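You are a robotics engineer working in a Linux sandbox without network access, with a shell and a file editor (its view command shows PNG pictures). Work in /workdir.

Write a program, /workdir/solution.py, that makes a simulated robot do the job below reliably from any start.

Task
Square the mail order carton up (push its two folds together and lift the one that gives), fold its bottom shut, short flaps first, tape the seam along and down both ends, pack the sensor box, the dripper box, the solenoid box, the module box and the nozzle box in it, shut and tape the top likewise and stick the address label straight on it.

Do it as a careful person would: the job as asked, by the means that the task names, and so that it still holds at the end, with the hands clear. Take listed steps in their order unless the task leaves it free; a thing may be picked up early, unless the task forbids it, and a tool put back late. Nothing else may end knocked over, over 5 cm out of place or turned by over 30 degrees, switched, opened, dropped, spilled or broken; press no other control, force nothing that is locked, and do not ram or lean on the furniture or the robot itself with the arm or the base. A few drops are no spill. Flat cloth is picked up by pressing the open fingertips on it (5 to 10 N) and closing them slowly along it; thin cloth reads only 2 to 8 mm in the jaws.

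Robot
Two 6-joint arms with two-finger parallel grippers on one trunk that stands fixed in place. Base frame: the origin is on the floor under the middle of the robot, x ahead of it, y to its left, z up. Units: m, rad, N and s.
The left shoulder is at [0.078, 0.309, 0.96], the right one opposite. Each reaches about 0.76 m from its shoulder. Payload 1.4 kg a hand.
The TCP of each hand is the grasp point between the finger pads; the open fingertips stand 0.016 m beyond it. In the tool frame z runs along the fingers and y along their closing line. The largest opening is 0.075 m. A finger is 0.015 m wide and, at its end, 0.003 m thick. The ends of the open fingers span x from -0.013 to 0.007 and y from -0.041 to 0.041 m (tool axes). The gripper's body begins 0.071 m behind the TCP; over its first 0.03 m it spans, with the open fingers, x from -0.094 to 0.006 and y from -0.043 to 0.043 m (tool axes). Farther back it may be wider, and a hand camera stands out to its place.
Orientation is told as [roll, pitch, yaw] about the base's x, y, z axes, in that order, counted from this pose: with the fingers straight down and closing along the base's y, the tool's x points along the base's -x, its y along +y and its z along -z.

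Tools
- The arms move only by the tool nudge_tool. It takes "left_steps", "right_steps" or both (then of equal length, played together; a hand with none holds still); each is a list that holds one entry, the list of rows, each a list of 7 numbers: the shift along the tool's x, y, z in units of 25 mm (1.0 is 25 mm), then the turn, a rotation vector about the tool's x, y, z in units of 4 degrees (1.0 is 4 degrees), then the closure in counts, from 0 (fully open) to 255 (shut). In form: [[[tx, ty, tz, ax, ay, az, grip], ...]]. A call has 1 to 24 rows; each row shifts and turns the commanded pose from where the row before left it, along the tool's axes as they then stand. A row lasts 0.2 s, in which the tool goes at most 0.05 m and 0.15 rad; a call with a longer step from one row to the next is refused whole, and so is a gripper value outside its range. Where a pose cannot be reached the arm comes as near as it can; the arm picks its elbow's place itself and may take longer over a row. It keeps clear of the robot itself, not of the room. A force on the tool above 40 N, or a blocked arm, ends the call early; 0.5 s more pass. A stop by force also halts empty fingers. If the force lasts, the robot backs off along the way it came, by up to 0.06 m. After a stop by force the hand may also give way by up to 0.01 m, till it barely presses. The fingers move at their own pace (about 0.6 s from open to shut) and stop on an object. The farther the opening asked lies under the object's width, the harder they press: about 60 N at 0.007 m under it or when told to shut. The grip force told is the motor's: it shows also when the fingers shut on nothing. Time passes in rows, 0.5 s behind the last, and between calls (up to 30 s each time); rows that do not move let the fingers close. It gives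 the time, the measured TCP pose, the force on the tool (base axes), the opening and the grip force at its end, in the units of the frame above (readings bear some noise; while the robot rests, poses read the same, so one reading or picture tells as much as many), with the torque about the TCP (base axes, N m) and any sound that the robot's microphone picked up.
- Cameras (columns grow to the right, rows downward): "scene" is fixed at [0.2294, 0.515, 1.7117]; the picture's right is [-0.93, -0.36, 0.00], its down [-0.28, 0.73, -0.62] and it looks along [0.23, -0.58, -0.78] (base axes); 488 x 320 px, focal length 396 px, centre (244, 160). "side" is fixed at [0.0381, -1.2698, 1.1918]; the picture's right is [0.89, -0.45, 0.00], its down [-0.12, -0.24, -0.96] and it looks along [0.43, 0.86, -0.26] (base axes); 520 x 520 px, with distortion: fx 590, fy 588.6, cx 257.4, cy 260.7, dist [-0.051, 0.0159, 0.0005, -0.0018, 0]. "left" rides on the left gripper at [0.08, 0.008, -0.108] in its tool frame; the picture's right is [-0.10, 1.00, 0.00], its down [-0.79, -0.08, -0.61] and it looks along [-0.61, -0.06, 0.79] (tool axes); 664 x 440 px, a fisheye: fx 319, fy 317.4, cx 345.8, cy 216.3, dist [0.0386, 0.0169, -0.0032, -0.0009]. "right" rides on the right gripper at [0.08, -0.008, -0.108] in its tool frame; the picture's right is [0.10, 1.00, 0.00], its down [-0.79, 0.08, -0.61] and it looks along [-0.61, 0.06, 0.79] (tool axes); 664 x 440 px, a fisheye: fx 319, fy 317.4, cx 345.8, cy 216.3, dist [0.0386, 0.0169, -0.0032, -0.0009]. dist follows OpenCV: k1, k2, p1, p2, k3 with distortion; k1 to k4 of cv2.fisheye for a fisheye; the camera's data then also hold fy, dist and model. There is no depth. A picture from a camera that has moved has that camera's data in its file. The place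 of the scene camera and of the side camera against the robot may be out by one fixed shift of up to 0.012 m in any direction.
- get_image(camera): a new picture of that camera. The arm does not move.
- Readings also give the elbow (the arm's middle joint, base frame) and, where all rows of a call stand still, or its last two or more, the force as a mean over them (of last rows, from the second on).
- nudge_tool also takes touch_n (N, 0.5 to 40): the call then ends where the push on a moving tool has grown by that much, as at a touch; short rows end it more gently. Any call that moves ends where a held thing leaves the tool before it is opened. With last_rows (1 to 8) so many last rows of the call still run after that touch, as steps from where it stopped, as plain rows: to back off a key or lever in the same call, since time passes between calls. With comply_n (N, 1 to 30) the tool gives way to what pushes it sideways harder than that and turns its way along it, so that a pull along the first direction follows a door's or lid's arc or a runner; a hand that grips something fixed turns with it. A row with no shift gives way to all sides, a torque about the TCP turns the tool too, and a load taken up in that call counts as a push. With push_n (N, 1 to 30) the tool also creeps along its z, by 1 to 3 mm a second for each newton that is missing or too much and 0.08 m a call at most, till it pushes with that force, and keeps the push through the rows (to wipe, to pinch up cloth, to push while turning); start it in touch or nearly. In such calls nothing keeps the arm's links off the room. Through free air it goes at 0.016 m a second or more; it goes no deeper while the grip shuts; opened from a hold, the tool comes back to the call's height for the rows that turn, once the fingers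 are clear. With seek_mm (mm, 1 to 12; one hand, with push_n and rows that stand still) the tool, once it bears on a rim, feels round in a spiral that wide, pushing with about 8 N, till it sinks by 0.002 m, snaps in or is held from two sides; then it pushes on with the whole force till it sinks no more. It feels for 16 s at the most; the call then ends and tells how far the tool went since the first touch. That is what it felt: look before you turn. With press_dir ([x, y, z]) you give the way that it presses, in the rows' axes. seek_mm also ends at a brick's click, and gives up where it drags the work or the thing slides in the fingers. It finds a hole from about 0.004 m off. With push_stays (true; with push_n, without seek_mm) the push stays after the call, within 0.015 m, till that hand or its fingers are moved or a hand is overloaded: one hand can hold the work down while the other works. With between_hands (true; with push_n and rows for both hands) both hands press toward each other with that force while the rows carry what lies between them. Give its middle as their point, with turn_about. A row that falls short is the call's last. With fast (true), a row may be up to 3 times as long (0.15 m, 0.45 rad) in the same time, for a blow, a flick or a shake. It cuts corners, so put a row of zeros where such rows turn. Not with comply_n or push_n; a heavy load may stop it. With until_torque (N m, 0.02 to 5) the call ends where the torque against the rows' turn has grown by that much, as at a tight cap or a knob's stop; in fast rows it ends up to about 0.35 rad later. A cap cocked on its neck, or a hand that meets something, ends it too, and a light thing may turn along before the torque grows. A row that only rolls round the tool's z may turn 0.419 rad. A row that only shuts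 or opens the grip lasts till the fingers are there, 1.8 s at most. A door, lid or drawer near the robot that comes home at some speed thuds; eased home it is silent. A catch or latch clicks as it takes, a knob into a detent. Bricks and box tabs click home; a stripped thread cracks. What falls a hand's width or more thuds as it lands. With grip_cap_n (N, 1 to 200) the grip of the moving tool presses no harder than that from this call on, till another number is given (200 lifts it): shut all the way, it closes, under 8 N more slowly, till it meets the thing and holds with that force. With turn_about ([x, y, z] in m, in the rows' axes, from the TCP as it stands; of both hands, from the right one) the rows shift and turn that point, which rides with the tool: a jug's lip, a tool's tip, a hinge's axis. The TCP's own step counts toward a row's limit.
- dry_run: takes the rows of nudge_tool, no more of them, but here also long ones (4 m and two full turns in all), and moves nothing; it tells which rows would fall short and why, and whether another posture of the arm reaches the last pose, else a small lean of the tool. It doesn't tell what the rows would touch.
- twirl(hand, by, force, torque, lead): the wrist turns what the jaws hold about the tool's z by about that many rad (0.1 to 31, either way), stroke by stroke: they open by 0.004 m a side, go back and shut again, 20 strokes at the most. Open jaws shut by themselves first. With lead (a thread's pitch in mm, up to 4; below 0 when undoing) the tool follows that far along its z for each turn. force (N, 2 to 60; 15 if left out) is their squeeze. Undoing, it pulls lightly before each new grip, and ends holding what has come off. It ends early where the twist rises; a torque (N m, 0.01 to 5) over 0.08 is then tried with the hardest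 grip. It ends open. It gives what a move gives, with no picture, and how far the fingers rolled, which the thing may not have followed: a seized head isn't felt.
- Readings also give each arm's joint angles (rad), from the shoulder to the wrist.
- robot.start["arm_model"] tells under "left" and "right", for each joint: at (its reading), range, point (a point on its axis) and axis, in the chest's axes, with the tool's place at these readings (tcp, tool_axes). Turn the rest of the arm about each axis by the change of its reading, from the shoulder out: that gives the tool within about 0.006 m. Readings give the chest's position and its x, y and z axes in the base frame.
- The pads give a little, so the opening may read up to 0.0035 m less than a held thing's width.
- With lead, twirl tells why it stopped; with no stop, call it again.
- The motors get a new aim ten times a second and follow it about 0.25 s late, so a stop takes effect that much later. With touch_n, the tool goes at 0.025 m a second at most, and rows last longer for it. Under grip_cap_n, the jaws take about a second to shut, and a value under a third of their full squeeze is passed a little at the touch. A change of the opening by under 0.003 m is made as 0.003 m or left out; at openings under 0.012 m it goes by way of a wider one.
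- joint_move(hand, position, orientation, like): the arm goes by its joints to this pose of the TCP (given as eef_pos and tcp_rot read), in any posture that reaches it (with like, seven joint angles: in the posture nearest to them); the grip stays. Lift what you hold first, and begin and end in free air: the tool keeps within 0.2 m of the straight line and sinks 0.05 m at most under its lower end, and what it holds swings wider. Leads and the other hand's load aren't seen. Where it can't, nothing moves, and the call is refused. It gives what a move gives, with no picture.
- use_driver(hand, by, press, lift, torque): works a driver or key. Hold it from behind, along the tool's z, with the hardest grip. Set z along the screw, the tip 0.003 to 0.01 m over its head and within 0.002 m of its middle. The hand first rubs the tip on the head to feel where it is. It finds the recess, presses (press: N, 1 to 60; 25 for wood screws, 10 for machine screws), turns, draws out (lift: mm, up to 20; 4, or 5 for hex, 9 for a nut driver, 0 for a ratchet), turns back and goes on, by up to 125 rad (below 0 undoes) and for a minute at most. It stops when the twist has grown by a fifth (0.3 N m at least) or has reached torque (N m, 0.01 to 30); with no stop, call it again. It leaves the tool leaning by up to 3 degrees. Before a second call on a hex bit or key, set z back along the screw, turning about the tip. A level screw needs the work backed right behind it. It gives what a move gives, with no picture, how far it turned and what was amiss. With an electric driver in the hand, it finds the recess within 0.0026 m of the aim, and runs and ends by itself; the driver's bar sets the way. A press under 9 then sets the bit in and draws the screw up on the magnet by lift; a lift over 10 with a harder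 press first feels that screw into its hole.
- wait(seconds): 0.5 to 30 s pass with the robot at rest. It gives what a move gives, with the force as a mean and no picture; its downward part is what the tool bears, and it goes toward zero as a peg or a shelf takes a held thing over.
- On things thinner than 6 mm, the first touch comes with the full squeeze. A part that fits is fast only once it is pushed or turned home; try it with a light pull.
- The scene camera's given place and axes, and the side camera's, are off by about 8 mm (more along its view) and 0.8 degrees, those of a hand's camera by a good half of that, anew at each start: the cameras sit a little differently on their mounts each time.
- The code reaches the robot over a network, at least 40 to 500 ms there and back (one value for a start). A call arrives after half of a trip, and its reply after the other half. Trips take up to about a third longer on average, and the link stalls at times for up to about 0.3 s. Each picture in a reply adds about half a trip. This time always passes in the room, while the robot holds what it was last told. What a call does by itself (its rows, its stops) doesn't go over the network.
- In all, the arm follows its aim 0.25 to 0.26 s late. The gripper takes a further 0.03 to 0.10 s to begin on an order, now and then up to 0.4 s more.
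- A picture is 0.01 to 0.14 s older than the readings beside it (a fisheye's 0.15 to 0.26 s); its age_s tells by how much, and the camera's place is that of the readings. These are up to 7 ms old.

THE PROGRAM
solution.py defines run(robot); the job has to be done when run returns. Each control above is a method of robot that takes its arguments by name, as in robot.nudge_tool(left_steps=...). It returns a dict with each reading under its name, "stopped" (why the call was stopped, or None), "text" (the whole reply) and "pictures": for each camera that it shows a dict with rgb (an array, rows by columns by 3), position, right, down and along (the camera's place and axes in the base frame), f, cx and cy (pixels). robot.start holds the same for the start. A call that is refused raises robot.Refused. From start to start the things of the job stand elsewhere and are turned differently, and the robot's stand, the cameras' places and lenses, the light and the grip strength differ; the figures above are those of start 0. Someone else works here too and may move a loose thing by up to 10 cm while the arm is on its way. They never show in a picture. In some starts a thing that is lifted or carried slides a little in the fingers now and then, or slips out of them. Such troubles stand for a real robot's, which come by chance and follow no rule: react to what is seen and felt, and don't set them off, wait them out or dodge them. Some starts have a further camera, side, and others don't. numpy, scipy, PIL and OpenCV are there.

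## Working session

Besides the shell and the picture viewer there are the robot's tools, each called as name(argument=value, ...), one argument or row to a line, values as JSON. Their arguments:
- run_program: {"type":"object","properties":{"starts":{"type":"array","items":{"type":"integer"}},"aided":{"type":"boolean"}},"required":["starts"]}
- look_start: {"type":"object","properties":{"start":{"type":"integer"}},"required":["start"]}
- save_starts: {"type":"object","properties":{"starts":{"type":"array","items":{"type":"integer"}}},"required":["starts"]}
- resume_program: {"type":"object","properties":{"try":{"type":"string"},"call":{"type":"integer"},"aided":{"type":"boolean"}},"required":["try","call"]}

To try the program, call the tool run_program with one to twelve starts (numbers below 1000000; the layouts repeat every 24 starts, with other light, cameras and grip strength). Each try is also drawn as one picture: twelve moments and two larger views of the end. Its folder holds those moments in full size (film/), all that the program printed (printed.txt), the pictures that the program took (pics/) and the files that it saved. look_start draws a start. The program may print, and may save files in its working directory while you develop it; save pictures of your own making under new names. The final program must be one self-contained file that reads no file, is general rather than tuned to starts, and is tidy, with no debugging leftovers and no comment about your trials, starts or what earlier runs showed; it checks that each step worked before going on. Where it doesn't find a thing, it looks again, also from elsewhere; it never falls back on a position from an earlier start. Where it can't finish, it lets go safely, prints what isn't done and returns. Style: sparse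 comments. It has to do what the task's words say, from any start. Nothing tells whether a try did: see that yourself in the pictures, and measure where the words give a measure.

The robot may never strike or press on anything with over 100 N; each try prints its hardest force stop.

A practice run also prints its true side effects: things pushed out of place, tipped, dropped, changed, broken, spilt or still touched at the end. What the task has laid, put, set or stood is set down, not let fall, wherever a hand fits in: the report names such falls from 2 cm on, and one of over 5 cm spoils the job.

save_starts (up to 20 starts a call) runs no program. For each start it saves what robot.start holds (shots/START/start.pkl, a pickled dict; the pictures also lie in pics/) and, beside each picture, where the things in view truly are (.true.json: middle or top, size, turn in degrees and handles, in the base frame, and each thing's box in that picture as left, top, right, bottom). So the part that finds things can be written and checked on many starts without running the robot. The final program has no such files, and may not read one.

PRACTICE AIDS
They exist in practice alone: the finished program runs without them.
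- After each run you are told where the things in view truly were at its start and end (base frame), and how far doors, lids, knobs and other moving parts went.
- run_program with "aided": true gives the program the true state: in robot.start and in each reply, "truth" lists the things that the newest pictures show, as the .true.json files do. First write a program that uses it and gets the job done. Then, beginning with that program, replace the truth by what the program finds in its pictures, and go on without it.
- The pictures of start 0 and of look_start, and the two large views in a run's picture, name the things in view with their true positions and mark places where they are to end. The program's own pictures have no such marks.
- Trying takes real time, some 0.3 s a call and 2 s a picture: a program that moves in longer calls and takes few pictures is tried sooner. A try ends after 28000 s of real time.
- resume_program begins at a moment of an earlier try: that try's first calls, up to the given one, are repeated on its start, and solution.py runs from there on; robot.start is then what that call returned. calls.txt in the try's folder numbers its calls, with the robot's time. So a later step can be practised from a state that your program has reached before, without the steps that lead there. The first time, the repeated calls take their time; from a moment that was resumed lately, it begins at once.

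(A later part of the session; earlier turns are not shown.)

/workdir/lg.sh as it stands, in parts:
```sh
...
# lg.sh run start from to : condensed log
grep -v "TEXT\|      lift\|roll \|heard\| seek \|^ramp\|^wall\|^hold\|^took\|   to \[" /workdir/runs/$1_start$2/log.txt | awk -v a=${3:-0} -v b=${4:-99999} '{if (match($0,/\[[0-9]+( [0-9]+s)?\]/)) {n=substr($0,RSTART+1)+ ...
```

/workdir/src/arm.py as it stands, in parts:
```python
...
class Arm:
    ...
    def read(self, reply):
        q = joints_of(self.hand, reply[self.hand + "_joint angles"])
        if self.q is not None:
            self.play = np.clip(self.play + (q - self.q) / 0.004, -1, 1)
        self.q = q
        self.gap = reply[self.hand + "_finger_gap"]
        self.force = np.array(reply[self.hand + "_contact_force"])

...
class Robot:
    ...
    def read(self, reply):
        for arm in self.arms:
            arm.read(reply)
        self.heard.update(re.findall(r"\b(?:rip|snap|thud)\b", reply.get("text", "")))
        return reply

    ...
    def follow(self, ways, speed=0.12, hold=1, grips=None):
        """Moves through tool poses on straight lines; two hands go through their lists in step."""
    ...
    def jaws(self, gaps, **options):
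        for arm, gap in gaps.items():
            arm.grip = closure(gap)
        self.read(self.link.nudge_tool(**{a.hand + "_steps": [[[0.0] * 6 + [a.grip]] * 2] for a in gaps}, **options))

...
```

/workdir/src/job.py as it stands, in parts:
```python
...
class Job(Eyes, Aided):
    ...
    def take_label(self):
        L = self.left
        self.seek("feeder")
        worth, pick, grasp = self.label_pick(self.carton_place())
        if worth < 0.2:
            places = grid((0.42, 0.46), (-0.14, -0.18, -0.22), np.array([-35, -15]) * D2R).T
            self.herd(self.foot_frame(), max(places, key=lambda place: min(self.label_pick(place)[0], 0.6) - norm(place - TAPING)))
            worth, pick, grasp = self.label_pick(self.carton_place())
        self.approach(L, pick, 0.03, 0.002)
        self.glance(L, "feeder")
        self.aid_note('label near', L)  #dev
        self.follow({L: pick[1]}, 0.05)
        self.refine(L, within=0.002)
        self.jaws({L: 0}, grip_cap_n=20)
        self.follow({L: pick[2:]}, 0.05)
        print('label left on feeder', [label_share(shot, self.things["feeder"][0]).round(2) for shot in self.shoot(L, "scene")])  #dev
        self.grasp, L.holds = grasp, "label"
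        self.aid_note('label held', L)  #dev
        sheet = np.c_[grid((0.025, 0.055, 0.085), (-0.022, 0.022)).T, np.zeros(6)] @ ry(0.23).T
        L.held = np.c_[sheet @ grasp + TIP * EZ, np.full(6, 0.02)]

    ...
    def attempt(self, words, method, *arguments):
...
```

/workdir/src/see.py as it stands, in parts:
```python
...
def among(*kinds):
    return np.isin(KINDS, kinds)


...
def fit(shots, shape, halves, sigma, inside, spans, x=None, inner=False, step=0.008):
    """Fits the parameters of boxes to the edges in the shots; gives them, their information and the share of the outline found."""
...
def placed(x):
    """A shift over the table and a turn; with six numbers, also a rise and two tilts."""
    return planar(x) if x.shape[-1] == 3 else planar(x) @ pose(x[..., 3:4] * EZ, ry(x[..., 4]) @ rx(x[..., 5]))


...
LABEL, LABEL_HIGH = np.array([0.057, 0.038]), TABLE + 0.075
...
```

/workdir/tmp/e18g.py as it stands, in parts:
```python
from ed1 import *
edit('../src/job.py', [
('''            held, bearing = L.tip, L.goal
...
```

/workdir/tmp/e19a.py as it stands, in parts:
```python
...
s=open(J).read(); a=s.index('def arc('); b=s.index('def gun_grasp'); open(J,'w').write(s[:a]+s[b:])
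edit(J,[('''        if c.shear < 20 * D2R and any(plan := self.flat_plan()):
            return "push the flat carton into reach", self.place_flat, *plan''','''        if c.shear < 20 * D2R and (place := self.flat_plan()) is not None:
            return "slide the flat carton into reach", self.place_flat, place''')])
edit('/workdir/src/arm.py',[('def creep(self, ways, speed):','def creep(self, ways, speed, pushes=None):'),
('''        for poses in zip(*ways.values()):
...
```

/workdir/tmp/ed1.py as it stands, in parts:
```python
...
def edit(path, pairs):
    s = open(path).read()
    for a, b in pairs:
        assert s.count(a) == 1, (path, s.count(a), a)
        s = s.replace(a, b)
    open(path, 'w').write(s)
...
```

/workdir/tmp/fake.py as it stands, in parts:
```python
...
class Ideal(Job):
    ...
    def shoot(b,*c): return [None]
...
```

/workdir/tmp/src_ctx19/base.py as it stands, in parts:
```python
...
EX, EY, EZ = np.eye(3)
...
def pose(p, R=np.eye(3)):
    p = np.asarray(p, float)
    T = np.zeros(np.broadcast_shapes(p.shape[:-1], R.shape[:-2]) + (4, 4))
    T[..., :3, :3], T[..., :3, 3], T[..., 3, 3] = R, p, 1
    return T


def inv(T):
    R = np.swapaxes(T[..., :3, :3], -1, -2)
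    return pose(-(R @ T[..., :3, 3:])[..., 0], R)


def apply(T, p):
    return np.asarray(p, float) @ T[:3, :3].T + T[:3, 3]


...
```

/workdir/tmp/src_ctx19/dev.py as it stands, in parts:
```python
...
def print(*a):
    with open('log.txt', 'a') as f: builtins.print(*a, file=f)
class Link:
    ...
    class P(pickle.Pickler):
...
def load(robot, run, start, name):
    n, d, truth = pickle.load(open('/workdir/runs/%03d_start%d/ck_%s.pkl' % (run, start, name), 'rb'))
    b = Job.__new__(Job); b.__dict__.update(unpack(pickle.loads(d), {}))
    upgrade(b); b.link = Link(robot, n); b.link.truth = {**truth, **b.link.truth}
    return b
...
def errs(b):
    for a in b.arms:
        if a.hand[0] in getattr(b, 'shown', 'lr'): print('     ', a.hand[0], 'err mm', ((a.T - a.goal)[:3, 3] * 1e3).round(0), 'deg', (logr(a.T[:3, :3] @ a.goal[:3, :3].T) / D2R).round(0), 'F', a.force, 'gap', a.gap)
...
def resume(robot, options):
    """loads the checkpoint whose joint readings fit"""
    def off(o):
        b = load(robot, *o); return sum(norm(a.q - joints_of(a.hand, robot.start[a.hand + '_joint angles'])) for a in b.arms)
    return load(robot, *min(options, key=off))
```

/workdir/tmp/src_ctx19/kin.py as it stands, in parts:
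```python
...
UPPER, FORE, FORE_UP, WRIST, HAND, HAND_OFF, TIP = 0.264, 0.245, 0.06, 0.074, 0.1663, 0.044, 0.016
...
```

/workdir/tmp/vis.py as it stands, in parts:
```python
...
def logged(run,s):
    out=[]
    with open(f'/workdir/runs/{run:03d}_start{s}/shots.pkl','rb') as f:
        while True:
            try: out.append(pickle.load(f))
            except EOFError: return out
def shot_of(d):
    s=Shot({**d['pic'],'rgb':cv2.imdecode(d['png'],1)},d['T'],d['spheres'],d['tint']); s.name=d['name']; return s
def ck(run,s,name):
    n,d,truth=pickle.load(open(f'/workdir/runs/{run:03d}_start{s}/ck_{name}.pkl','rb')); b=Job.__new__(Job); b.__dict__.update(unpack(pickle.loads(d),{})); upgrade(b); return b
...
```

```bash
cd /workdir && python3 - <<'E'
import json,glob
for f in sorted(glob.glob('shots/*/pics/*scene*.true.json'))[:24]:
    d=json.load(open(f)); d=d if isinstance(d,list) else d.get('things',d)
    print(f.split('/')[1],[ {k:v for k,v in t.items() if k!='box'} for t in d if 'label' in str(t.get('name'))][:2] if f.split('/')[1] in ('0','4') else '', end=' ')
E
ls runs/098_start52/pics | tail -32 | tr '\n' ' '; cat tmp/cp.py; sed -n 1,96p src/dev.py | cut -c1-220
```

```text
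0 [{'name': 'address label', 'centre': [0.705, 0.045, 0.815], 'size': [0.076, 0.114, 0.0], 'yaw': -90.0, 'tilt': 0, 'foot_top_z': [0.814, 0.816]}] 1  10  11  12  13  14  15  16  17  18  19  2  20  21  22  23  3  4 [{'name': 'address label', 'centre': [0.752, -0.027, 0.815], 'size': [0.076, 0.114, 0.0], 'yaw': -86.0, 'tilt': 0, 'foot_top_z': [0.814, 0.816]}] 5  6  7  8  9  969_left.json 969_left.png 970_scene.json 970_scene.png 973_left.json 973_left.png 974_right.json 974_right.png 975_scene.json 975_scene.png 976_scene.json 976_scene.png 979_left.json 979_left.png 980_right.json 980_right.png 981_scene.json 981_scene.png 987_left.json 987_left.png 988_scene.json 988_scene.png 989_left.json 989_left.png 990_scene.json 990_scene.png 997_left.json 997_left.png 998_scene.json 998_scene.png 999_left.json 999_left.png import cv2, numpy as np, sys
ims=[]
for n in sys.argv[2:]:
    a=cv2.imread('/workdir/runs/%s/%s.png'%(sys.argv[1],n)); a=a[90:330,170:530] if 'left' in n or 'right' in n else a
    ims.append(cv2.resize(np.clip(255*(a/255.)**0.7,0,255).astype(np.uint8),(540,360),interpolation=cv2.INTER_CUBIC))
ims+=[0*ims[0]]*(len(ims)%2)
cv2.imwrite('/workdir/tmp/o.png',np.vstack([np.hstack(ims[i:i+2]) for i in range(0,len(ims),2)]))


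import pickle, os, time
np.set_printoptions(precision=3, suppress=True, linewidth=200)
import builtins
def print(*a):
    with open('log.txt', 'a') as f: builtins.print(*a, file=f)
class Link:
    def __init__(self, robot, n=0):
        self.robot, self.n, self.start, self.Refused = robot, n, robot.start, robot.Refused
        self.truth, self.fresh, self.t, self.known = {}, {}, 0, set(); self.aided = 'truth' in robot.start
        self.note(robot.start)
    def note(self, r):
        for t in r.get('truth', []) or []:
            self.truth[t['name'].replace('mail order ', '')] = self.fresh[t['name'].replace('mail order ', '')] = t
    def __getattr__(self, name):
        def call(**kw):
            r = getattr(self.robot, name)(**kw)
            self.n += 1; self.last = r; self.t = r.get('time_s', self.t)
            if name == 'get_image': self.note(r)
            else: self.fresh = {}
            for line in r['text'].split('\n'):
                key = ''.join(ch for ch in line if ch.isalpha())[:40]
                if 'heard' in line: print('      [%d] %s' % (self.n, line))
                elif key not in self.known and not line.startswith(('left_', 'right_', 'chest', 'time_s')) and name != 'get_image': self.known.add(key); print('      [%d] TEXT %s' % (self.n, line[:250]))
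            return r
        return call

def save(b, name):
    d = {k: v for k, v in b.__dict__.items() if k not in ('link', 'last_fit')}
    pickle.dump((b.link.n, pack(d), b.link.truth), open('ck_%s.pkl' % name, 'wb'))
def pack(d):
    import io
    class P(pickle.Pickler):
        def reducer_override(self, o):
            if type(o).__name__ in ('Arm', 'Carton', 'View'): return (dict, ([('_cls', type(o).__name__)] + list(o.__dict__.items()),))
            return NotImplemented
    f = io.BytesIO(); P(f).dump(d); return f.getvalue()
def unpack(o, memo):
    if isinstance(o, dict) and '_cls' in o:
        if id(o) not in memo:
            x = memo[id(o)] = object.__new__(globals()[o['_cls']]); x.__dict__.update({k: unpack(v, memo) for k, v in o.items() if k != '_cls'})
        return memo[id(o)]
    if isinstance(o, dict): return {k: unpack(v, memo) for k, v in o.items()}
    if isinstance(o, (list, tuple)): return type(o)(unpack(v, memo) for v in o)
    return o
def upgrade(b):
    taped = b.__dict__.pop('taped', None); fresh = Job(type('L', (), {'start': pickle.load(open('/workdir/shots/0/start.pkl', 'rb'))}))
    if taped is not None and b.carton: b.carton = Carton(b.carton.T, b.carton.shear, b.carton.flaps, taped)
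    for k, v in vars(fresh).items(): b.__dict__.setdefault(k, v)
    for a, f in zip(b.arms, fresh.arms):
        for k, v in vars(f).items(): a.__dict__.setdefault(k, v)
def load(robot, run, start, name):
    n, d, truth = pickle.load(open('/workdir/runs/%03d_start%d/ck_%s.pkl' % (run, start, name), 'rb'))
    b = Job.__new__(Job); b.__dict__.update(unpack(pickle.loads(d), {}))
    upgrade(b); b.link = Link(robot, n); b.link.truth = {**truth, **b.link.truth}
    return b
def guarded(b):
    import traceback
    try: b.work()
    except Exception: print(traceback.format_exc())
    print('END t %.0f cpu %.0f taped %d packed %d gun %d label %d' % (b.link.t, time.process_time(), b.taped, len(b.packed), b.gun_home, b.labelled))
def pics(b,tag,cams=('side',)):
    for c in cams:
        r=b.link.get_image(camera=c); cv2.imwrite('%s_%s.png'%(tag,c),r['pictures'][c]['rgb'][...,::-1])
def errs(b):
    for a in b.arms:
        if a.hand[0] in getattr(b, 'shown', 'lr'): print('     ', a.hand[0], 'err mm', ((a.T - a.goal)[:3, 3] * 1e3).round(0), 'deg', (logr(a.T[:3, :3] @ a.goal[:3, :3].T) / D2R).round(0), 'F', a.force, 'gap', a.gap)
def felt(a):
    pts, axes, T = chain(a.hand, a.q)
    J = np.cross(axes, apply(T, a.point) - pts)
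    tau = STIFF * (a.q_cmd - a.leads[a.way, np.arange(6)] - a.q) - (weight_torques(a.hand, a.q, a.load) - weight_torques(a.hand, a.q)) * -1
    w = np.array([1, .5, .6, 3, 4, 4.])
    return np.linalg.lstsq(J * w[:, None], tau * w, rcond=None)[0]
def peek(b,arm,target,eye_dir,dist,tag):
    """points the hand's camera at a target from a direction"""
    d=unit(eye_dir); roll,j1,j2=grid(np.arange(-180,180,15)*D2R,(-0.3,0,0.3),(-0.5,-0.25,0))
    up=np.array([-d[1],d[0],0.]); C=pose(np.array(target)+d*dist,frame(-d,x=up)@rz(roll)@ry(j1)@rx(j2))
    T=C@inv(arm.mount); k=b.choose(arm,T[:,None],b.everything(),cost=abs(j1)+abs(j2))
    b.reach(arm,T[k]); r=b.link.get_image(camera=arm.hand); cv2.imwrite(tag+'.png',r['pictures'][arm.hand]['rgb'][...,::-1])

def record(b,shot,pic,spheres,reply):
    p={k:v for k,v in pic.items() if k!='rgb'}; c=b.carton
    d=dict(n=b.link.n,t=b.link.t,name=shot.name,pic=p,png=cv2.imencode('.png',pic['rgb'])[1],T=shot.T,spheres=spheres,tint=shot.tint,truth=reply.get('truth'),
           tag=getattr(b,'tag',''),carton=c and (c.T,c.shear,c.flaps.copy()),states={a.hand:a.state() for a in b.arms},goals={a.hand:a.goal for a in b.arms},tools={a.hand:a.T for a in b.arms},things=dict(b.things),holds=
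    with open('shots.pkl','ab') as f: pickle.dump(d,f)

def aim_of(arm, reply):
    pts, axes, T = chain(arm.hand, arm.q)
    tau = (np.cross(axes, T[:3, 3] - pts) * reply[arm.hand + '_contact_force']).sum(-1) + axes @ reply[arm.hand + '_moment']
    return arm.q - tau / STIFF
def resume(robot, options):
    """loads the checkpoint whose joint readings fit"""
    def off(o):
        b = load(robot, *o); return sum(norm(a.q - joints_of(a.hand, robot.start[a.hand + '_joint angles'])) for a in b.arms)
    return load(robot, *min(options, key=off))
```

```bash
cd /workdir && python3 - <<'E'
import cv2,numpy as np
ims=[]
for f,(x,y) in (('098_start65/pics/917_left',(200,20)),('098_start52/pics/966_left',(20,0)),('098_start53/pics/1105_left',(300,30)),('098_start53/pics/1041_left',(300,30))):
    a=cv2.imread('runs/%s.png'%f)[y:y+250,x:x+280]
    ims.append(cv2.resize(np.clip(255*(a/255.)**0.6,0,255).astype(np.uint8),None,fx=2,fy=2,interpolation=cv2.INTER_CUBIC))
cv2.imwrite('tmp/o.png',np.vstack([np.hstack(ims[:2]),np.hstack(ims[2:])]))
E
grep -h "label held\|^label \[" runs/09[15-8]_start*/log.txt | sed 's/  */ /g; s/99999[0-9]*//g; s/00000[0-9]*//g' | paste - - | cut -c1-140 | head -40
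```

```text
label [ 0.46 -0.14 -0.57] 1.0 0.0 29. -1.0	 [950] label held label off [-2. 9. 55.]
label [ 0.47 -0.14 -0.5 ] 1.0 0.0 10.0 1.0	 [877] label held label off [ 1. -14. 54.]
label [ 0.46 -0.13 -0.52] 1.0 0.0 14. 1.0	 [992] label held label off [ -2. -13. 54.]
label [ 0.47 -0.14 -0.51] 1.0 -10.0 5.0 1.0	 [895] label held label off [ 4. -13. 54.]
label [ 0.47 -0.13 -0.56] 1.0 0.0 10.0 1.0	 [1037] label held label off [ -3. -12. 53.]
label [ 0.46 -0.13 -0.57] 1.0 0.0 14. 1.0	 [904] label held label off [ 1. -11. 54.]
label [ 0.47 -0.14 -0.58] 1.0 0.0 14. 1.0	 [879] label held label off [ -1. -14. 56.]
label [ 0.46 -0.13 -0.57] 1.0 0.0 10.0 -1.0	 [869] label held label off [ 5. 13. 58.]
label [ 0.47 -0.13 -0.55] 1.0 0.0 29. -1.0	 [915] label held label off [ 1. 14. 56.]
label [ 0.45 -0.13 -0.6 ] 1.0 0.0 5.0 1.0	 [941] label held label off [ -1. -12. 54.]
label [ 0.46 -0.14 -0.53] 0.86 -10.0 25.0 -1.0	 [926] label held label off [-9. 14. 51.]
label [ 0.46 -0.14 -0.59] 1.0 0.0 5.0 -1.0	 [920] label held label off [ 1. 13. 56.]
label [ 0.46 -0.14 -0.58] 1.0 -29. 5.0 1.0	 [902] label held label off [ 24. -80. 62.]
label [ 0.47 -0.15 -0.54] 1.0 -20.0 10.0 1.0	 [967] label held label off [ 11. -74. 72.]
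label [ 0.48 -0.16 -0.52] 1.0 -29. 5.0 1.0	 [1033] label held label off [ 22. -90. 60.]
label [ 0.49 -0.16 -0.49] 1.0 -29. 5.0 1.0	 [1101] label held label off [ 22. -88. 61.]
label [ 0.5 -0.17 -0.44] 1.0 -29. 5.0 1.0	 [1161] label held label off [ 17. -12. 48.]
label [ 0.47 -0.13 -0.54] 0.68 -10.0 25.0 -1.0	 [1042] label held label off [-9. 62. 96.]
label [ 0.47 -0.13 -0.52] 0.64 -10.0 25.0 -1.0	 [1106] label held label off [-7. 12. 54.]
label [ 0.46 -0.14 -0.59] 1.0 0.0 10.0 1.0	 [897] label held label off [ 1. -12. 54.]
label [ 0.46 -0.14 -0.57] 1.0 0.0 10.0 1.0	 [1138] label held label off [ -0. -13. 53.]
label [ 0.47 -0.14 -0.52] 1.0 0.0 14. 1.0	 [900] label held label off [ -1. -13. 55.]
label [ 0.47 -0.13 -0.48] 0.97 -20.0 10.0 1.0	 [918] label held label off [ 3. 12. 46.]
label [ 0.47 -0.13 -0.49] 0.94 -20.0 5.0 1.0	 [903] label held label off [ 9. -12. 49.]
label [ 0.46 -0.13 -0.59] -0.53 -29. 29. -1.0	label [ 0.42 -0.14 -0.61] -0.13 -20.0 25.0 -1.0
label [ 0.42 -0.14 -0.26] -0.39 -29. 20.0 -1.0	label [ 0.42 -0.18 -0.61] 0.27 -20.0 20.0 -1.0
label [ 0.42 -0.18 -0.26] 0.27 -20.0 20.0 -1.0	label [ 0.42 -0.22 -0.61] 0.27 -20.0 20.0 -1.0
label [ 0.42 -0.22 -0.26] 0.27 -20.0 20.0 -1.0	label [ 0.46 -0.14 -0.61] -0.4 -29. 20.0 -1.0
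label [ 0.46 -0.14 -0.26] -1.08 -29. 5.0 -1.0	label [ 0.46 -0.18 -0.61] 0.27 -20.0 20.0 -1.0
label [ 0.46 -0.18 -0.26] 0.02 -20.0 25.0 -1.0	label [ 0.46 -0.22 -0.61] 0.27 -20.0 20.0 -1.0
label [ 0.46 -0.22 -0.26] 0.27 -20.0 20.0 -1.0	label [ 0.44 -0.16 -0.61] -0.05 -20.0 25.0 -1.0
 [890] label held label off [-15. 11. 52.]	label [ 0.46 -0.13 -0.58] -0.22 -20.0 20.0 -1.0
label [ 0.42 -0.14 -0.61] 0.72 -29. 29. 1.0	label [ 0.42 -0.14 -0.26] -0.22 -20.0 20.0 -1.0
label [ 0.42 -0.18 -0.61] 1.0 -20.0 25.0 1.0	label [ 0.42 -0.18 -0.26] 0.78 -29. 10.0 1.0
label [ 0.42 -0.22 -0.61] 0.92 -29. 5.0 1.0	label [ 0.42 -0.22 -0.26] 0.78 -29. 5.0 1.0
label [ 0.46 -0.14 -0.61] -0.22 -20.0 20.0 -1.0	label [ 0.46 -0.14 -0.26] -0.22 -20.0 20.0 -1.0
label [ 0.46 -0.18 -0.61] 1.0 -29. 29. 1.0	label [ 0.46 -0.18 -0.26] 0.92 -29. 25.0 1.0
label [ 0.46 -0.22 -0.61] 1.0 -20.0 20.0 1.0	label [ 0.46 -0.22 -0.26] 0.97 -10.0 20.0 1.0
label [ 0.47 -0.18 -0.52] 1.0 -29. 29. 1.0	 [996] label held label off [ 22. -11. 46.][ WARN:0@0.006] global loadsave.cpp:275 findDecoder imread_('runs/098_start65/pics/917_left.png'): can't open/read file: check file path/integrity
Traceback (most recent call last):
  File "<stdin>", line 4, in <module>
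TypeError: 'NoneType' object is not subscriptable
```

View /workdir/tmp/o.png

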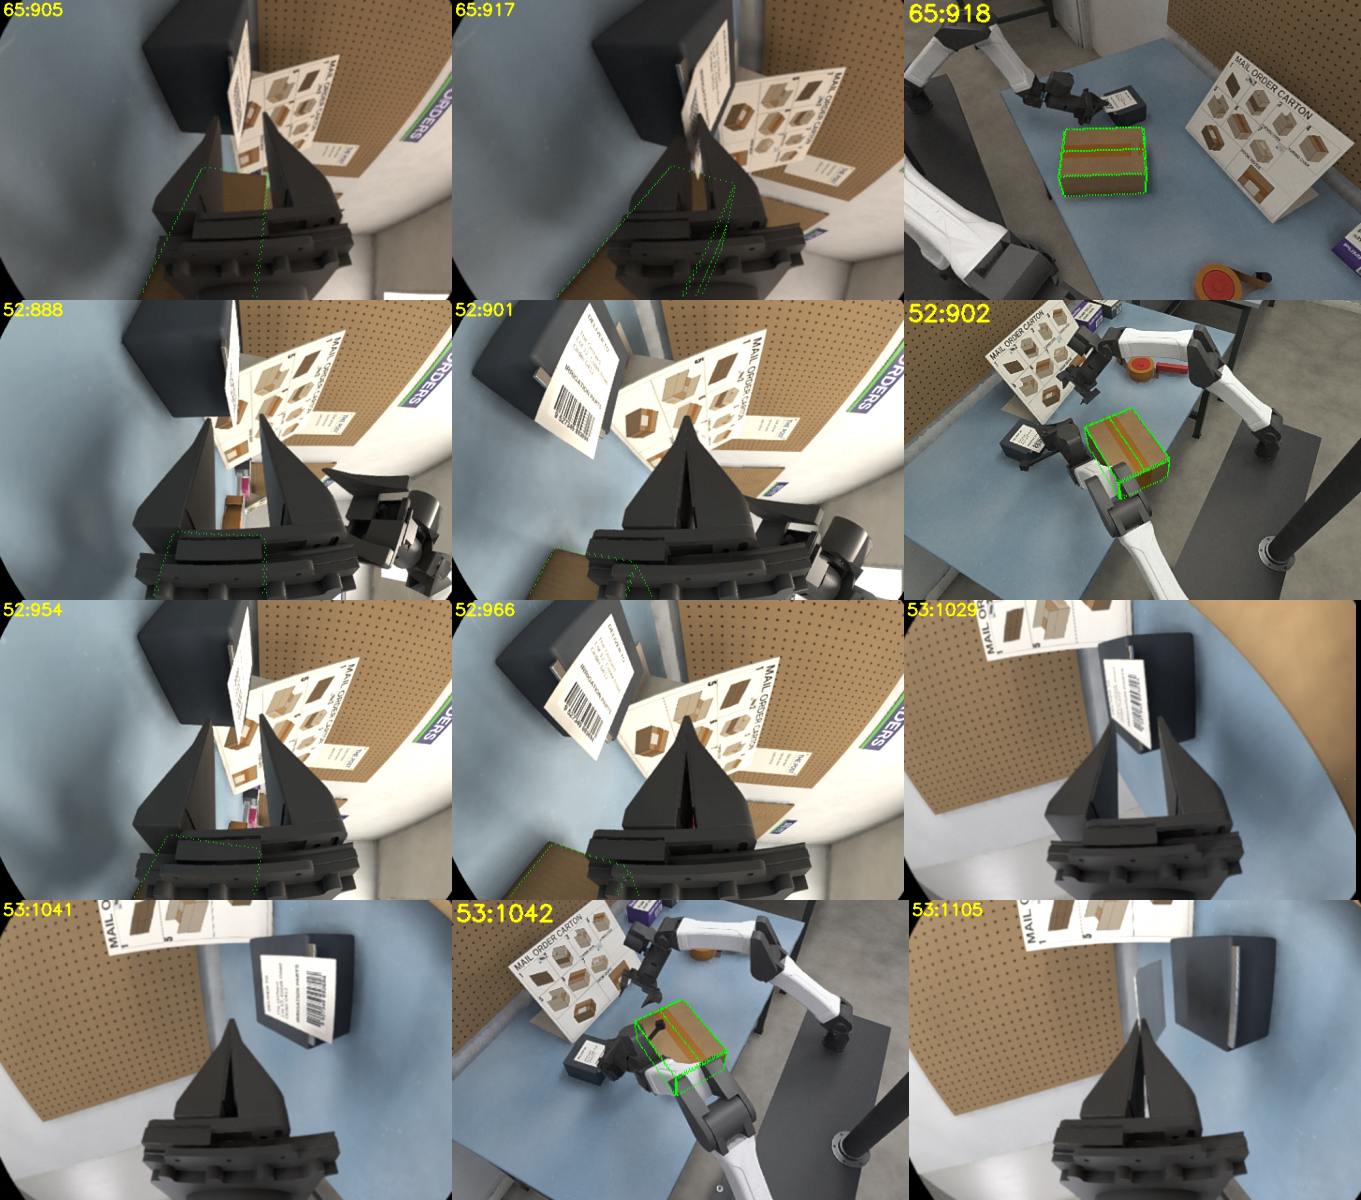

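```bash
cd /workdir && rm tmp/o.png; cat tmp/vis.py | cut -c1-200 | head -30; cat > tmp/cr.py <<'E'
import cv2,numpy as np,pickle,sys
def shots(d):
    f=open('/workdir/runs/%s/shots.pkl'%d,'rb'); o={}
    while 1:
        try: s=pickle.load(f); o[s['n']]=s
        except EOFError: return o
if __name__=='__main__':
  ims=[]
  for a in sys.argv[1:]:
    d,n,x,y=a.split(':'); x,y=int(x),int(y)
    a=cv2.imdecode(shots(d)[int(n)]['png'],1)[y:y+220,x:x+260,::-1]
    ims.append(cv2.resize(np.clip(255*(a/255.)**0.6,0,255).astype(np.uint8),(520,440),interpolation=cv2.INTER_CUBIC))
  ims+=[0*ims[0]]*(len(ims)%2)
  cv2.imwrite('/workdir/tmp/o.png',np.vstack([np.hstack(ims[i:i+2]) for i in range(0,len(ims),2)]))
E
python3 tmp/cr.py 098_start65:917:230:60 098_start52:966:20:20 098_start53:1105:320:40 098_start53:1041:320:40
```

```text
import sys; sys.path.insert(0,'/workdir/tmp')
from col import *
PAL=np.array([(90,130,190),(128,128,128),(190,140,80),(255,120,0),(255,0,0),(0,0,255),(0,160,0),(0,220,220),(255,255,0),(160,0,200),(255,255,255),(30,30,30),(255,0,255)],np.uint8)
def start_shots(s,cams=('scene','side','left','right')):
    st=pickle.load(open(f'shots/{s}/start.pkl','rb')); arms=[Arm(h) for h in SIDE]
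    for a in arms: a.read(st)
    B=[a.body(a.q) for a in arms]; sph=(np.vstack([b[0] for b in B]),np.concatenate([b[1] for b in B]))
    return {c:Shot(st['pictures'][c],View(st['pictures'][c]).T,sph) for c in cams}
def draw(shot,boxes,z=1,im=None,col=(0,255,0)):
    im=cv2.resize(shot.rgb,None,fx=z,fy=z,interpolation=cv2.INTER_CUBIC) if im is None else im
    poses=np.array([b[0] for b in boxes]); halves=np.array([b[1] for b in boxes]); idx,pts,dirs=edge_samples(halves,0.008)
    uv,n,far,seen=in_view(shot,place(poses,idx,pts),place(poses,idx,pts+0.002*dirs),poses,halves)
    for u in uv[seen]: im[int((u[1]+.5)*z),int((u[0]+.5)*z)]=col; im[int((u[1]+.5)*z)-1:int((u[1]+.5)*z)+1,int((u[0]+.5)*z)]=col
    return im
def sheet(ims,cols,name,h=None):
    h=h or ims[0].shape[0]; ims=[cv2.resize(i,(int(i.shape[1]*h/i.shape[0]),h),interpolation=cv2.INTER_AREA) if i.shape[0]!=h else i for i in ims]
    rows=[np.hstack(ims[i:i+cols]) for i in range(0,len(ims),cols)]; W=max(r.shape[1] for r in rows)
    cv2.imwrite(name,np.vstack([np.pad(r,((0,0),(0,W-r.shape[1]),(0,0))) for r in rows])[...,::-1])
def logged(run,s):
    out=[]
    with open(f'/workdir/runs/{run:03d}_start{s}/shots.pkl','rb') as f:
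        while True:
            try: out.append(pickle.load(f))
            except EOFError: return out
def shot_of(d):
    s=Shot({**d['pic'],'rgb':cv2.imdecode(d['png'],1)},d['T'],d['spheres'],d['tint']); s.name=d['name']; return s
def ck(run,s,name):
    n,d,truth=pickle.load(open(f'/workdir/runs/{run:03d}_start{s}/ck_{name}.pkl','rb')); b=Job.__new__(Job); b.__dict__.update(unpack(pickle.loads(d),{})); upgrade(b); return b
def yaw_of(T): return math.atan2(T[1,0],T[0,0])/D2R
```

View /workdir/tmp/o.png

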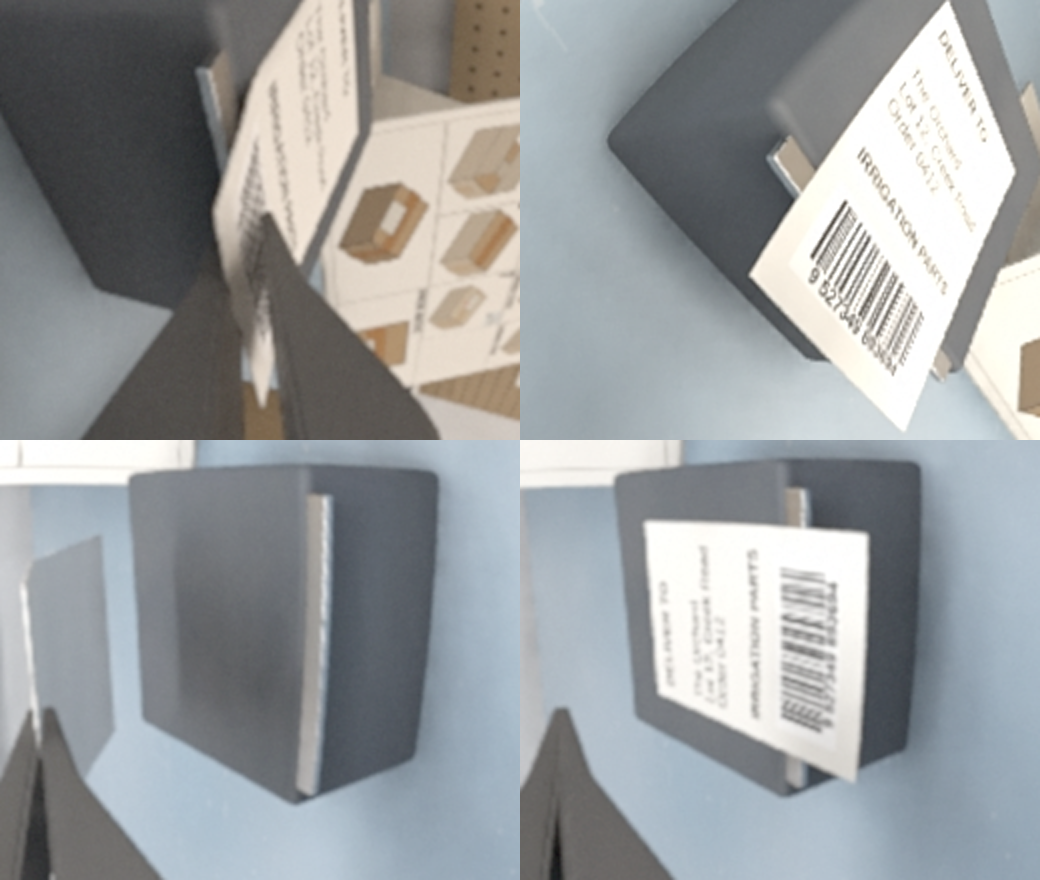

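```bash
cd /workdir && rm -rf tmp/src_ctx20 && cp -r src tmp/src_ctx20 && sed -n 205,262p src/see.py && cd tmp && python3 - <<'E'
from ed1 import *
edit('../src/job.py',[("""        self.jaws({L: 0}, grip_cap_n=20)
        self.follow({L: pick[2:]}, 0.05)
""","""        errs(self); self.shoot(L)  #dev
        self.jaws({L: 0}, grip_cap_n=20)
        errs(self); self.shoot(L)  #dev
        self.follow({L: pose(0.012 * EZ) @ pick[1]}, 0.05); errs(self); self.shoot(L)  #dev
        self.follow({L: pick[2]}, 0.05); errs(self); self.shoot(L)  #dev
        self.follow({L: pick[2:]}, 0.05)
""")])
E
cd .. && cat > exp40.py <<'E'

def run(robot):
    b = resume(robot, [(98, 52, '879'), (98, 65, '892'), (98, 53, '1018')]); b.shown = 'l'
    b.attempt('take the label', b.take_label)
E
./mk.sh exp40.py
```

```text
LABEL, LABEL_HIGH = np.array([0.057, 0.038]), TABLE + 0.075
FEEDER = pose([0.026, 0, -0.0375]), np.array([0.059, 0.06, 0.0375])
GUN_HIGH, HUB, HANDLE = TABLE + 0.029, (np.array([0.036, 0.008, 0.026]), 0.036), (pose([-0.089, -0.0175, 0]), np.array([0.063, 0.009, 0.015]))
BOARD = pose([0, 0, 0], ry(-60 * D2R)) @ pose([0.15, 0, 0]), np.array([0.152, 0.212, 0.001])


def around(centre, reach, step):
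    return centre + np.arange(-math.ceil(reach / step), math.ceil(reach / step) + 1) * step


def surest(finds):
    return max(finds, key=lambda found: found[-1])


def find(shots, parts, colours, points, gains, high, axes, guess, spans=(0.008, 0.004, 0.003)):
    """Finds a thing that stands on the table: its pose, its half sizes and how sure that is.

    Away from where it is expected, a find counts only as far as one picture shows the whole thing from near by.
    """
    poses, halves = (np.array(column) for column in zip(*parts))
    sigma = (0.008, 0.008, 0.15, 0.008, 0.15, 0.15)[:len(axes)]

    def settled(T):
        x, _, share = fit(shots, lambda x: T @ placed(x) @ poses, halves, sigma, among(*colours), spans, step=0.005)
        T = T @ placed(x)
        if len(x) > 3 and T[2, 3] - np.abs(T[2, :3]) @ halves[0] < TABLE - 0.005:
            share = 0.0
        if guess is not None and np.all(np.array(apart(T, guess)) < [0.015, 0.15]):
            return T, halves[0], 1.2 * share
        sight = max(np.mean(shot.kinds(shot.project(apply(T, points))) != KINDS.index("hidden"))
                    * min(1, shot.f[0] / norm(T[:3, 3] - shot.T[:3, 3]) / 600) ** 0.5 for shot in shots)
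        return T, halves[0], share * min(1, sight / 0.85) ** 2

    starts = [pose(high * EZ) @ placed(x) for x, _ in scan(shots, points, gains, lambda X: pose(high * EZ) @ placed(X), axes, 4)]
    return surest(settled(T) for T in starts + ([] if guess is None or abs(guess[2, 3] - high) > 0.001 else [guess]))


def area(centre, reach, step):
    return [around(c, r, step) for c, r in zip(centre, np.broadcast_to(reach, 2))]


def find_box(shots, name, centre, reach, guess=None):
    """Finds a box by its colour, on its bottom or, failing that, on a side, on an end or leaning on something."""
    colour, size = BOXES[name]
    lump = face_points([np.eye(4)], [0.4 * np.array(size)], 33)
    spot, amount = scan(shots, lump, worth(0, table=0, **{colour: 1}), lambda X: pose(np.c_[X, np.full(len(X), TABLE + 0.02)]),
                        area(centre, reach, 0.015))[0]
    gains, finds = worth(-0.4, white=0.35, grey=0.2, **{colour: 0.5}), []
    level = [*area(spot, 0.04, 0.008), np.arange(12) * math.pi / 12]
    leaning = [*area(spot, 0.03, 0.012), np.arange(8) * math.pi / 8, np.arange(1, 4) * 0.012, *[around(0, 0.7, 0.35)] * 2]
    for order, axes, doubt in (((0, 1, 2), level, 0), ((0, 2, 1), level, 0.1), ((2, 1, 0), level, 0.1), ((0, 1, 2), leaning, 0.15), ((0, 2, 1), leaning, 0.2)):
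        if finds and (amount < 0.08 or surest(finds)[2] > (0.75 if axes is level else 0.45 * (guess is not None))):
            break
        half = np.take(size, order) / 2
        points = face_points([np.eye(4)], [half], 100) if axes is level else 0.95 * half * grid(*[(-1, 0, 1)] * 3).T
        T, _, share = find(shots, [(np.eye(4), half)], (colour, "white"), points, gains, TABLE + half[2], axes, guess, (0.012, 0.007, 0.004, 0.003))
        finds.append((T, half, share * (amount > 0.08) - doubt))
    return surest(finds)
```

resume_program(
  try="098_start52",
  call=879,
  aided=true,
)

```text
start 52: the program ran to its end; ended at 1691 s after 28 calls; force stops 0; side effects: order label is still touched; picture: runs/099_start52/film.png
truly, at the start (base frame, m): mail order carton middle [0.46, -0.242, 0.742], turned -72.0 degrees; sensor box middle [0.558, -0.025, 0.76], turned 76.0 degrees; mail order carton inside top [0.418, -0.255, 0.828], turned -72.0 degrees; dripper box middle [0.46, 0.0, 0.757], turned -95.0 degrees; solenoid box middle [0.425, 0.097, 0.76], turned -121.0 degrees; module box middle [0.407, 0.188, 0.756], turned -84.0 degrees; nozzle box middle [0.659, 0.097, 0.755], turned 88.0 degrees; address label middle [0.752, -0.027, 0.815], turned -86.0 degrees; mail order carton left bottom flap middle [0.364, -0.236, 0.749], turned to 0.0 degrees (shut 90.0, open 0.0); mail order carton front bottom flap middle [0.371, -0.27, 0.742], turned to 0.0 degrees (shut 90.0, open 0.0); mail order carton left wall middle [0.45, -0.208, 0.749], turned to 2.0 degrees (shut 90.0, open 0.0); mail order carton left top flap middle [0.535, -0.181, 0.749], turned to 0.0 degrees (shut 90.0, open 0.0); mail order carton back bottom flap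 middle [0.423, -0.432, 0.752], turned to 0.0 degrees (shut 90.0, open 0.0); mail order carton front top flap middle [0.55, -0.213, 0.742], turned to 0.0 degrees (shut 90.0, open 0.0); mail order carton back wall middle [0.512, -0.403, 0.752], turned to 178.0 degrees (shut 90.0, open 0.0); mail order carton right bottom flap middle [0.437, -0.464, 0.745], turned to -0.0 degrees (shut 90.0, open 0.0)
truly, at the end (base frame, m): mail order carton middle [0.505, -0.066, 0.792], turned -34.0 degrees; sensor box middle [0.495, -0.2, 0.767], turned 144.0 degrees; mail order carton inside top [0.457, -0.138, 0.748], turned -34.0 degrees; dripper box middle [0.497, -0.201, 0.805], turned -35.0 degrees; solenoid box middle [0.542, -0.151, 0.799], turned -35.0 degrees; module box middle [0.549, -0.161, 0.763], turned -35.0 degrees; nozzle box middle [0.48, -0.113, 0.76], turned 149.0 degrees; address label middle [0.749, -0.027, 0.9], turned -86.0 degrees; label feeder middle [0.778, -0.025, 0.777], turned -86.0 degrees; mail order carton right top flap middle [0.522, -0.181, 0.839], turned to 89.9 degrees (shut 90.0, open 0.0); mail order carton right wall middle [0.558, -0.205, 0.792], turned to 90.4 degrees (shut 90.0, open 0.0); mail order carton front top flap middle [0.481, -0.102, 0.844], turned to 89.4 degrees (shut 90.0, open 0.0); mail order carton right bottom flap middle [0.522, -0.181, 0.745], turned to 89.7 degrees (shut 90.0, open 0.0); mail order carton back top flap middle [0.432, -0.173, 0.843], turned to 90.1 degrees (shut 90.0, open 0.0); mail order carton front bottom flap middle [0.481, -0.102, 0.742], turned to 90.0 degrees (shut 90.0, open 0.0); mail order carton back wall middle [0.408, -0.209, 0.792], turned to 89.6 degrees (shut 90.0, open 0.0)
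truly, parts that move: mail order carton left bottom flap turns from 90 (shut) to 0 (open) degrees: 0 at the start, 0 to 151.3 on the way, 89.7 at the end; mail order carton front bottom flap turns from 90 (shut) to 0 (open) degrees: 0 at the start, -1.9 to 90.3 on the way, 90 at the end; mail order carton left wall turns from 90 (shut) to 0 (open) degrees: 2 at the start, 2 to 108 on the way, 90.4 at the end; mail order carton left top flap turns from 90 (shut) to 0 (open) degrees: 0 at the start, 0 to 156.1 on the way, 93.6 at the end; mail order carton back bottom flap turns from 90 (shut) to 0 (open) degrees: 0 at the start, -2.6 to 90.3 on the way, 90 at the end; mail order carton front top flap turns from 90 (shut) to 0 (open) degrees: 0 at the start, -0.7 to 90.3 on the way, 89.4 at the end; mail order carton back wall turns from 90 (shut) to 0 (open) degrees: 178 at the start, 45 to 178 on the way, 89.6 at the end; mail order carton right bottom flap turns from 90 (shut) to 0 (open) degrees: -0 at the start, -0 to 135.2 on the way, 89.7 at the end
```

```bash
cd /workdir && grep -v TEXT runs/099_start52/log.txt | cut -c1-200; python3 - <<'E'
import sys; sys.path.insert(0,'tmp')
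from cr import shots
print([(n,s['name']) for n,s in shots('099_start52').items()])
E
```

```text
[879 0s] == take the label
  [885] seek feeder [ 0.757 -0.026  0.815] | share 0.87 err 2 mm 2 deg
label [ 0.46 -0.14 -0.58] 1.0 -29.999999999999996 5.0 1.0
  [890] glance feeder [ 0.757 -0.026  0.815] | share 0.77 err 4 mm 2 deg moved 2
  [892] label near 
      l err mm [0. 0. 2.] deg [-0. -0. -0.] F [-7.4  4.3  4.8] gap 0.0301
      l err mm [-0. -1.  0.] deg [-0. -0. -0.] F [-7.4  3.1  5.1] gap 0.0005
      l err mm [-1.  1. -5.] deg [ 0.  0. -0.] F [ 7.1 -4.6 -5.3] gap 0.0005
      l err mm [-0. -0.  1.] deg [ 0. -0. -0.] F [ 7.4 -4.2 -4.8] gap 0.0005
label left on feeder [np.float64(0.11), np.float64(0.12)]
  [907] label held  label off [ 18. -11.  50.]
[(883, 'left'), (884, 'right'), (885, 'scene'), (889, 'left'), (890, 'scene'), (891, 'left'), (892, 'scene'), (896, 'left'), (898, 'left'), (900, 'left'), (902, 'left'), (904, 'left'), (905, 'scene'), (906, 'left'), (907, 'scene')]
```

```bash
cd /workdir && python3 tmp/cr.py 099_start52:896:220:70 099_start52:898:220:70 099_start52:900:220:70 099_start52:902:220:70; cat tmp/col.py | head -5; cat > tmp/lp.py <<'E'
from vis import *
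from builtins import print
import re
for s in (49,50,52,53,54,56,57,65,69,70,71):
    L=[d for d in logged(98,s) if d['tag']=='take the label' and d['name']=='left']
    last=[d for d in L if d['holds'] is not None]
    log=open(f'runs/098_start{s}/log.txt').read()
    for m in re.finditer(r'\[(\d+)\] label held +label off (\[.*\])',log):
        n=int(m[1])-3; d=[d for d in L if d['n']==n][0]; sh=shot_of(d); P=d['things']['feeder'][0]
        tip=apply(d['tools']['left'],TIP*EZ)
        t=[x for x in d['truth'] if x['name']=='label feeder']; b=ck(98,s,'0') 
        x,_,share=fit([sh],lambda x:(P@placed(x))[None],np.array([np.r_[LABEL,0.0002]]),(0.01,0.01,0.1,0.01),among('white'),(0.012,0.006,0.003),step=0.004)
        Q=P@placed(x)
        print(s,n,m[2],'tip in P',(apply(inv(P),tip)*1e3+[57,0,0]).round(),'fit',(x*[1e3,1e3,57,1e3]).round(),round(share,2),'tip in Q',(apply(inv(Q),tip)*1e3+[57,0,0]).round())
E
python3 tmp/lp.py 2>&1 | tail -20
```

```text
import pickle,json,sys
sys.path.insert(0,'/workdir')
from solution import *
def truth(s):
    T={}
Traceback (most recent call last):
  File "/workdir/tmp/lp.py", line 12, in <module>
    x,_,share=fit([sh],lambda x:(P@placed(x))[None],np.array([np.r_[LABEL,0.0002]]),(0.01,0.01,0.1,0.01),among('white'),(0.012,0.006,0.003),step=0.004)
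              ~~~^^^^^^^^^^^^^^^^^^^^^^^^^^^^^^^^^^^^^^^^^^^^^^^^^^^^^^^^^^^^^^^^^^^^^^^^^^^^^^^^^^^^^^^^^^^^^^^^^^^^^^^^^^^^^^^^^^^^^^^^^^^^^^^^^^^^^^
  File "/workdir/solution.py", line 456, in fit
    poses = np.array([shape(x + 1e-4 * e) for e in np.eye(len(x) + 1, len(x), -1)])
                      ~~~~~^^^^^^^^^^^^^^
  File "/workdir/tmp/lp.py", line 12, in <lambda>
    x,_,share=fit([sh],lambda x:(P@placed(x))[None],np.array([np.r_[LABEL,0.0002]]),(0.01,0.01,0.1,0.01),among('white'),(0.012,0.006,0.003),step=0.004)
                                   ~~~~~~^^^
  File "/workdir/solution.py", line 492, in placed
    return planar(x) if x.shape[-1] == 3 else planar(x) @ pose(x[..., 3:4] * EZ, ry(x[..., 4]) @ rx(x[..., 5]))
                                                                                    ~^^^^^^^^
IndexError: index 4 is out of bounds for axis 0 with size 4
```

View /workdir/tmp/o.png

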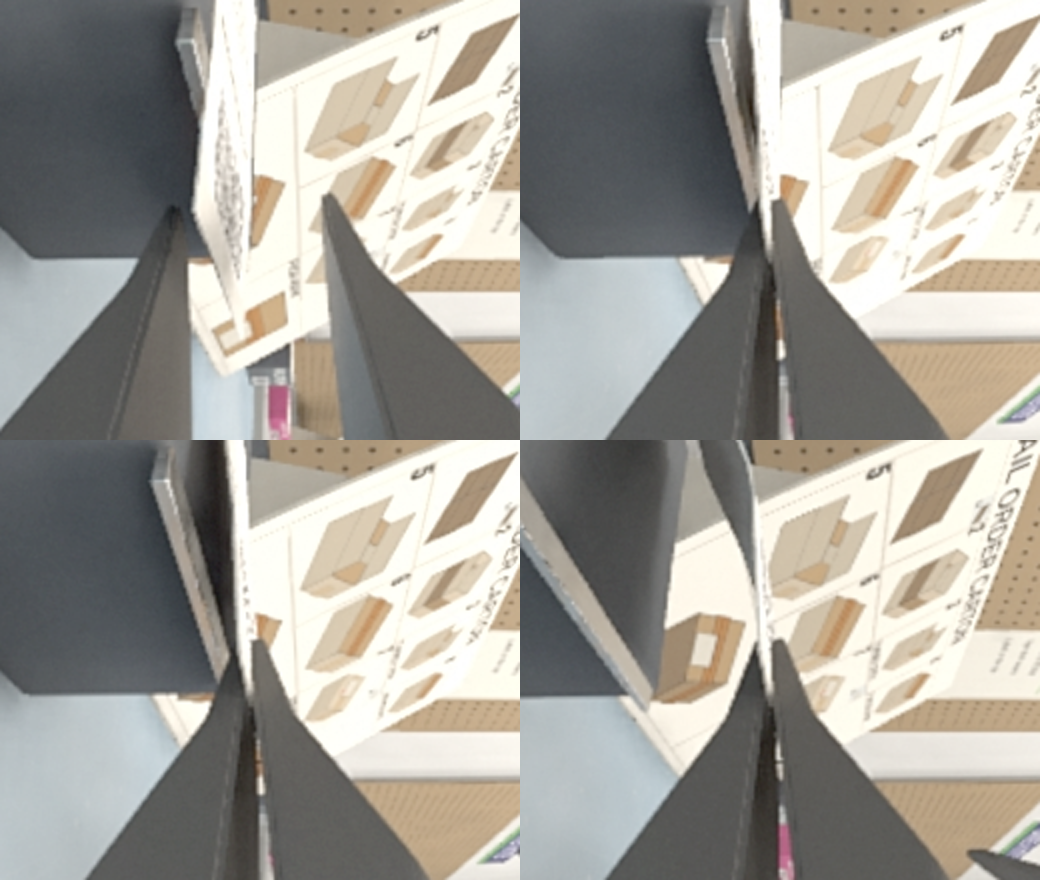

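```bash
cd /workdir && sed -i 's/placed(x)/planar(x)@pose(x[3]*EZ)/g' tmp/lp.py && python3 tmp/lp.py 2>&1 | awk '$0 !~ /\] 0\.[0-4]/' | tail -20; python3 - <<'E'
import sys; sys.path.insert(0,'tmp')
from cr import shots
for n,s in shots('099_start52').items():
    t=[x for x in s['truth'] if x['name']=='label feeder']
    if t: print(t[0]); break
E
```

```text
52 899 [ 24. -80.  62.] tip in P [11. -1. 85.] fit [-7.  3.  2. -1.] 0.94 tip in Q [17. -2. 86.]
52 964 [ 11. -74.  72.] tip in P [13.  6. 84.] fit [-6.  7.  2. -1.] 0.94 tip in Q [19.  0. 85.]
52 1030 [ 22. -90.  60.] tip in P [14.  1. 95.] fit [-5.  6.  1. -0.] 0.94 tip in Q [19. -5. 95.]
52 1098 [ 22. -88.  61.] tip in P [14.  0. 93.] fit [-5.  6.  1. -0.] 0.94 tip in Q [18. -5. 93.]
53 1039 [-9. 62. 96.] tip in P [19.  2. 91.] fit [2. 1. 0. 5.] 0.95 tip in Q [17.  1. 87.]
65 915 [ 3. 12. 46.] tip in P [-1. 13.  7.] fit [-3.  0. -1.  2.] 0.6 tip in Q [ 1. 12.  5.]
{'name': 'label feeder', 'centre': [0.778, -0.025, 0.777], 'size': [0.12, 0.118, 0.075], 'yaw': -86.0, 'tilt': 0, 'foot_top_z': [0.74, 0.815]}
```

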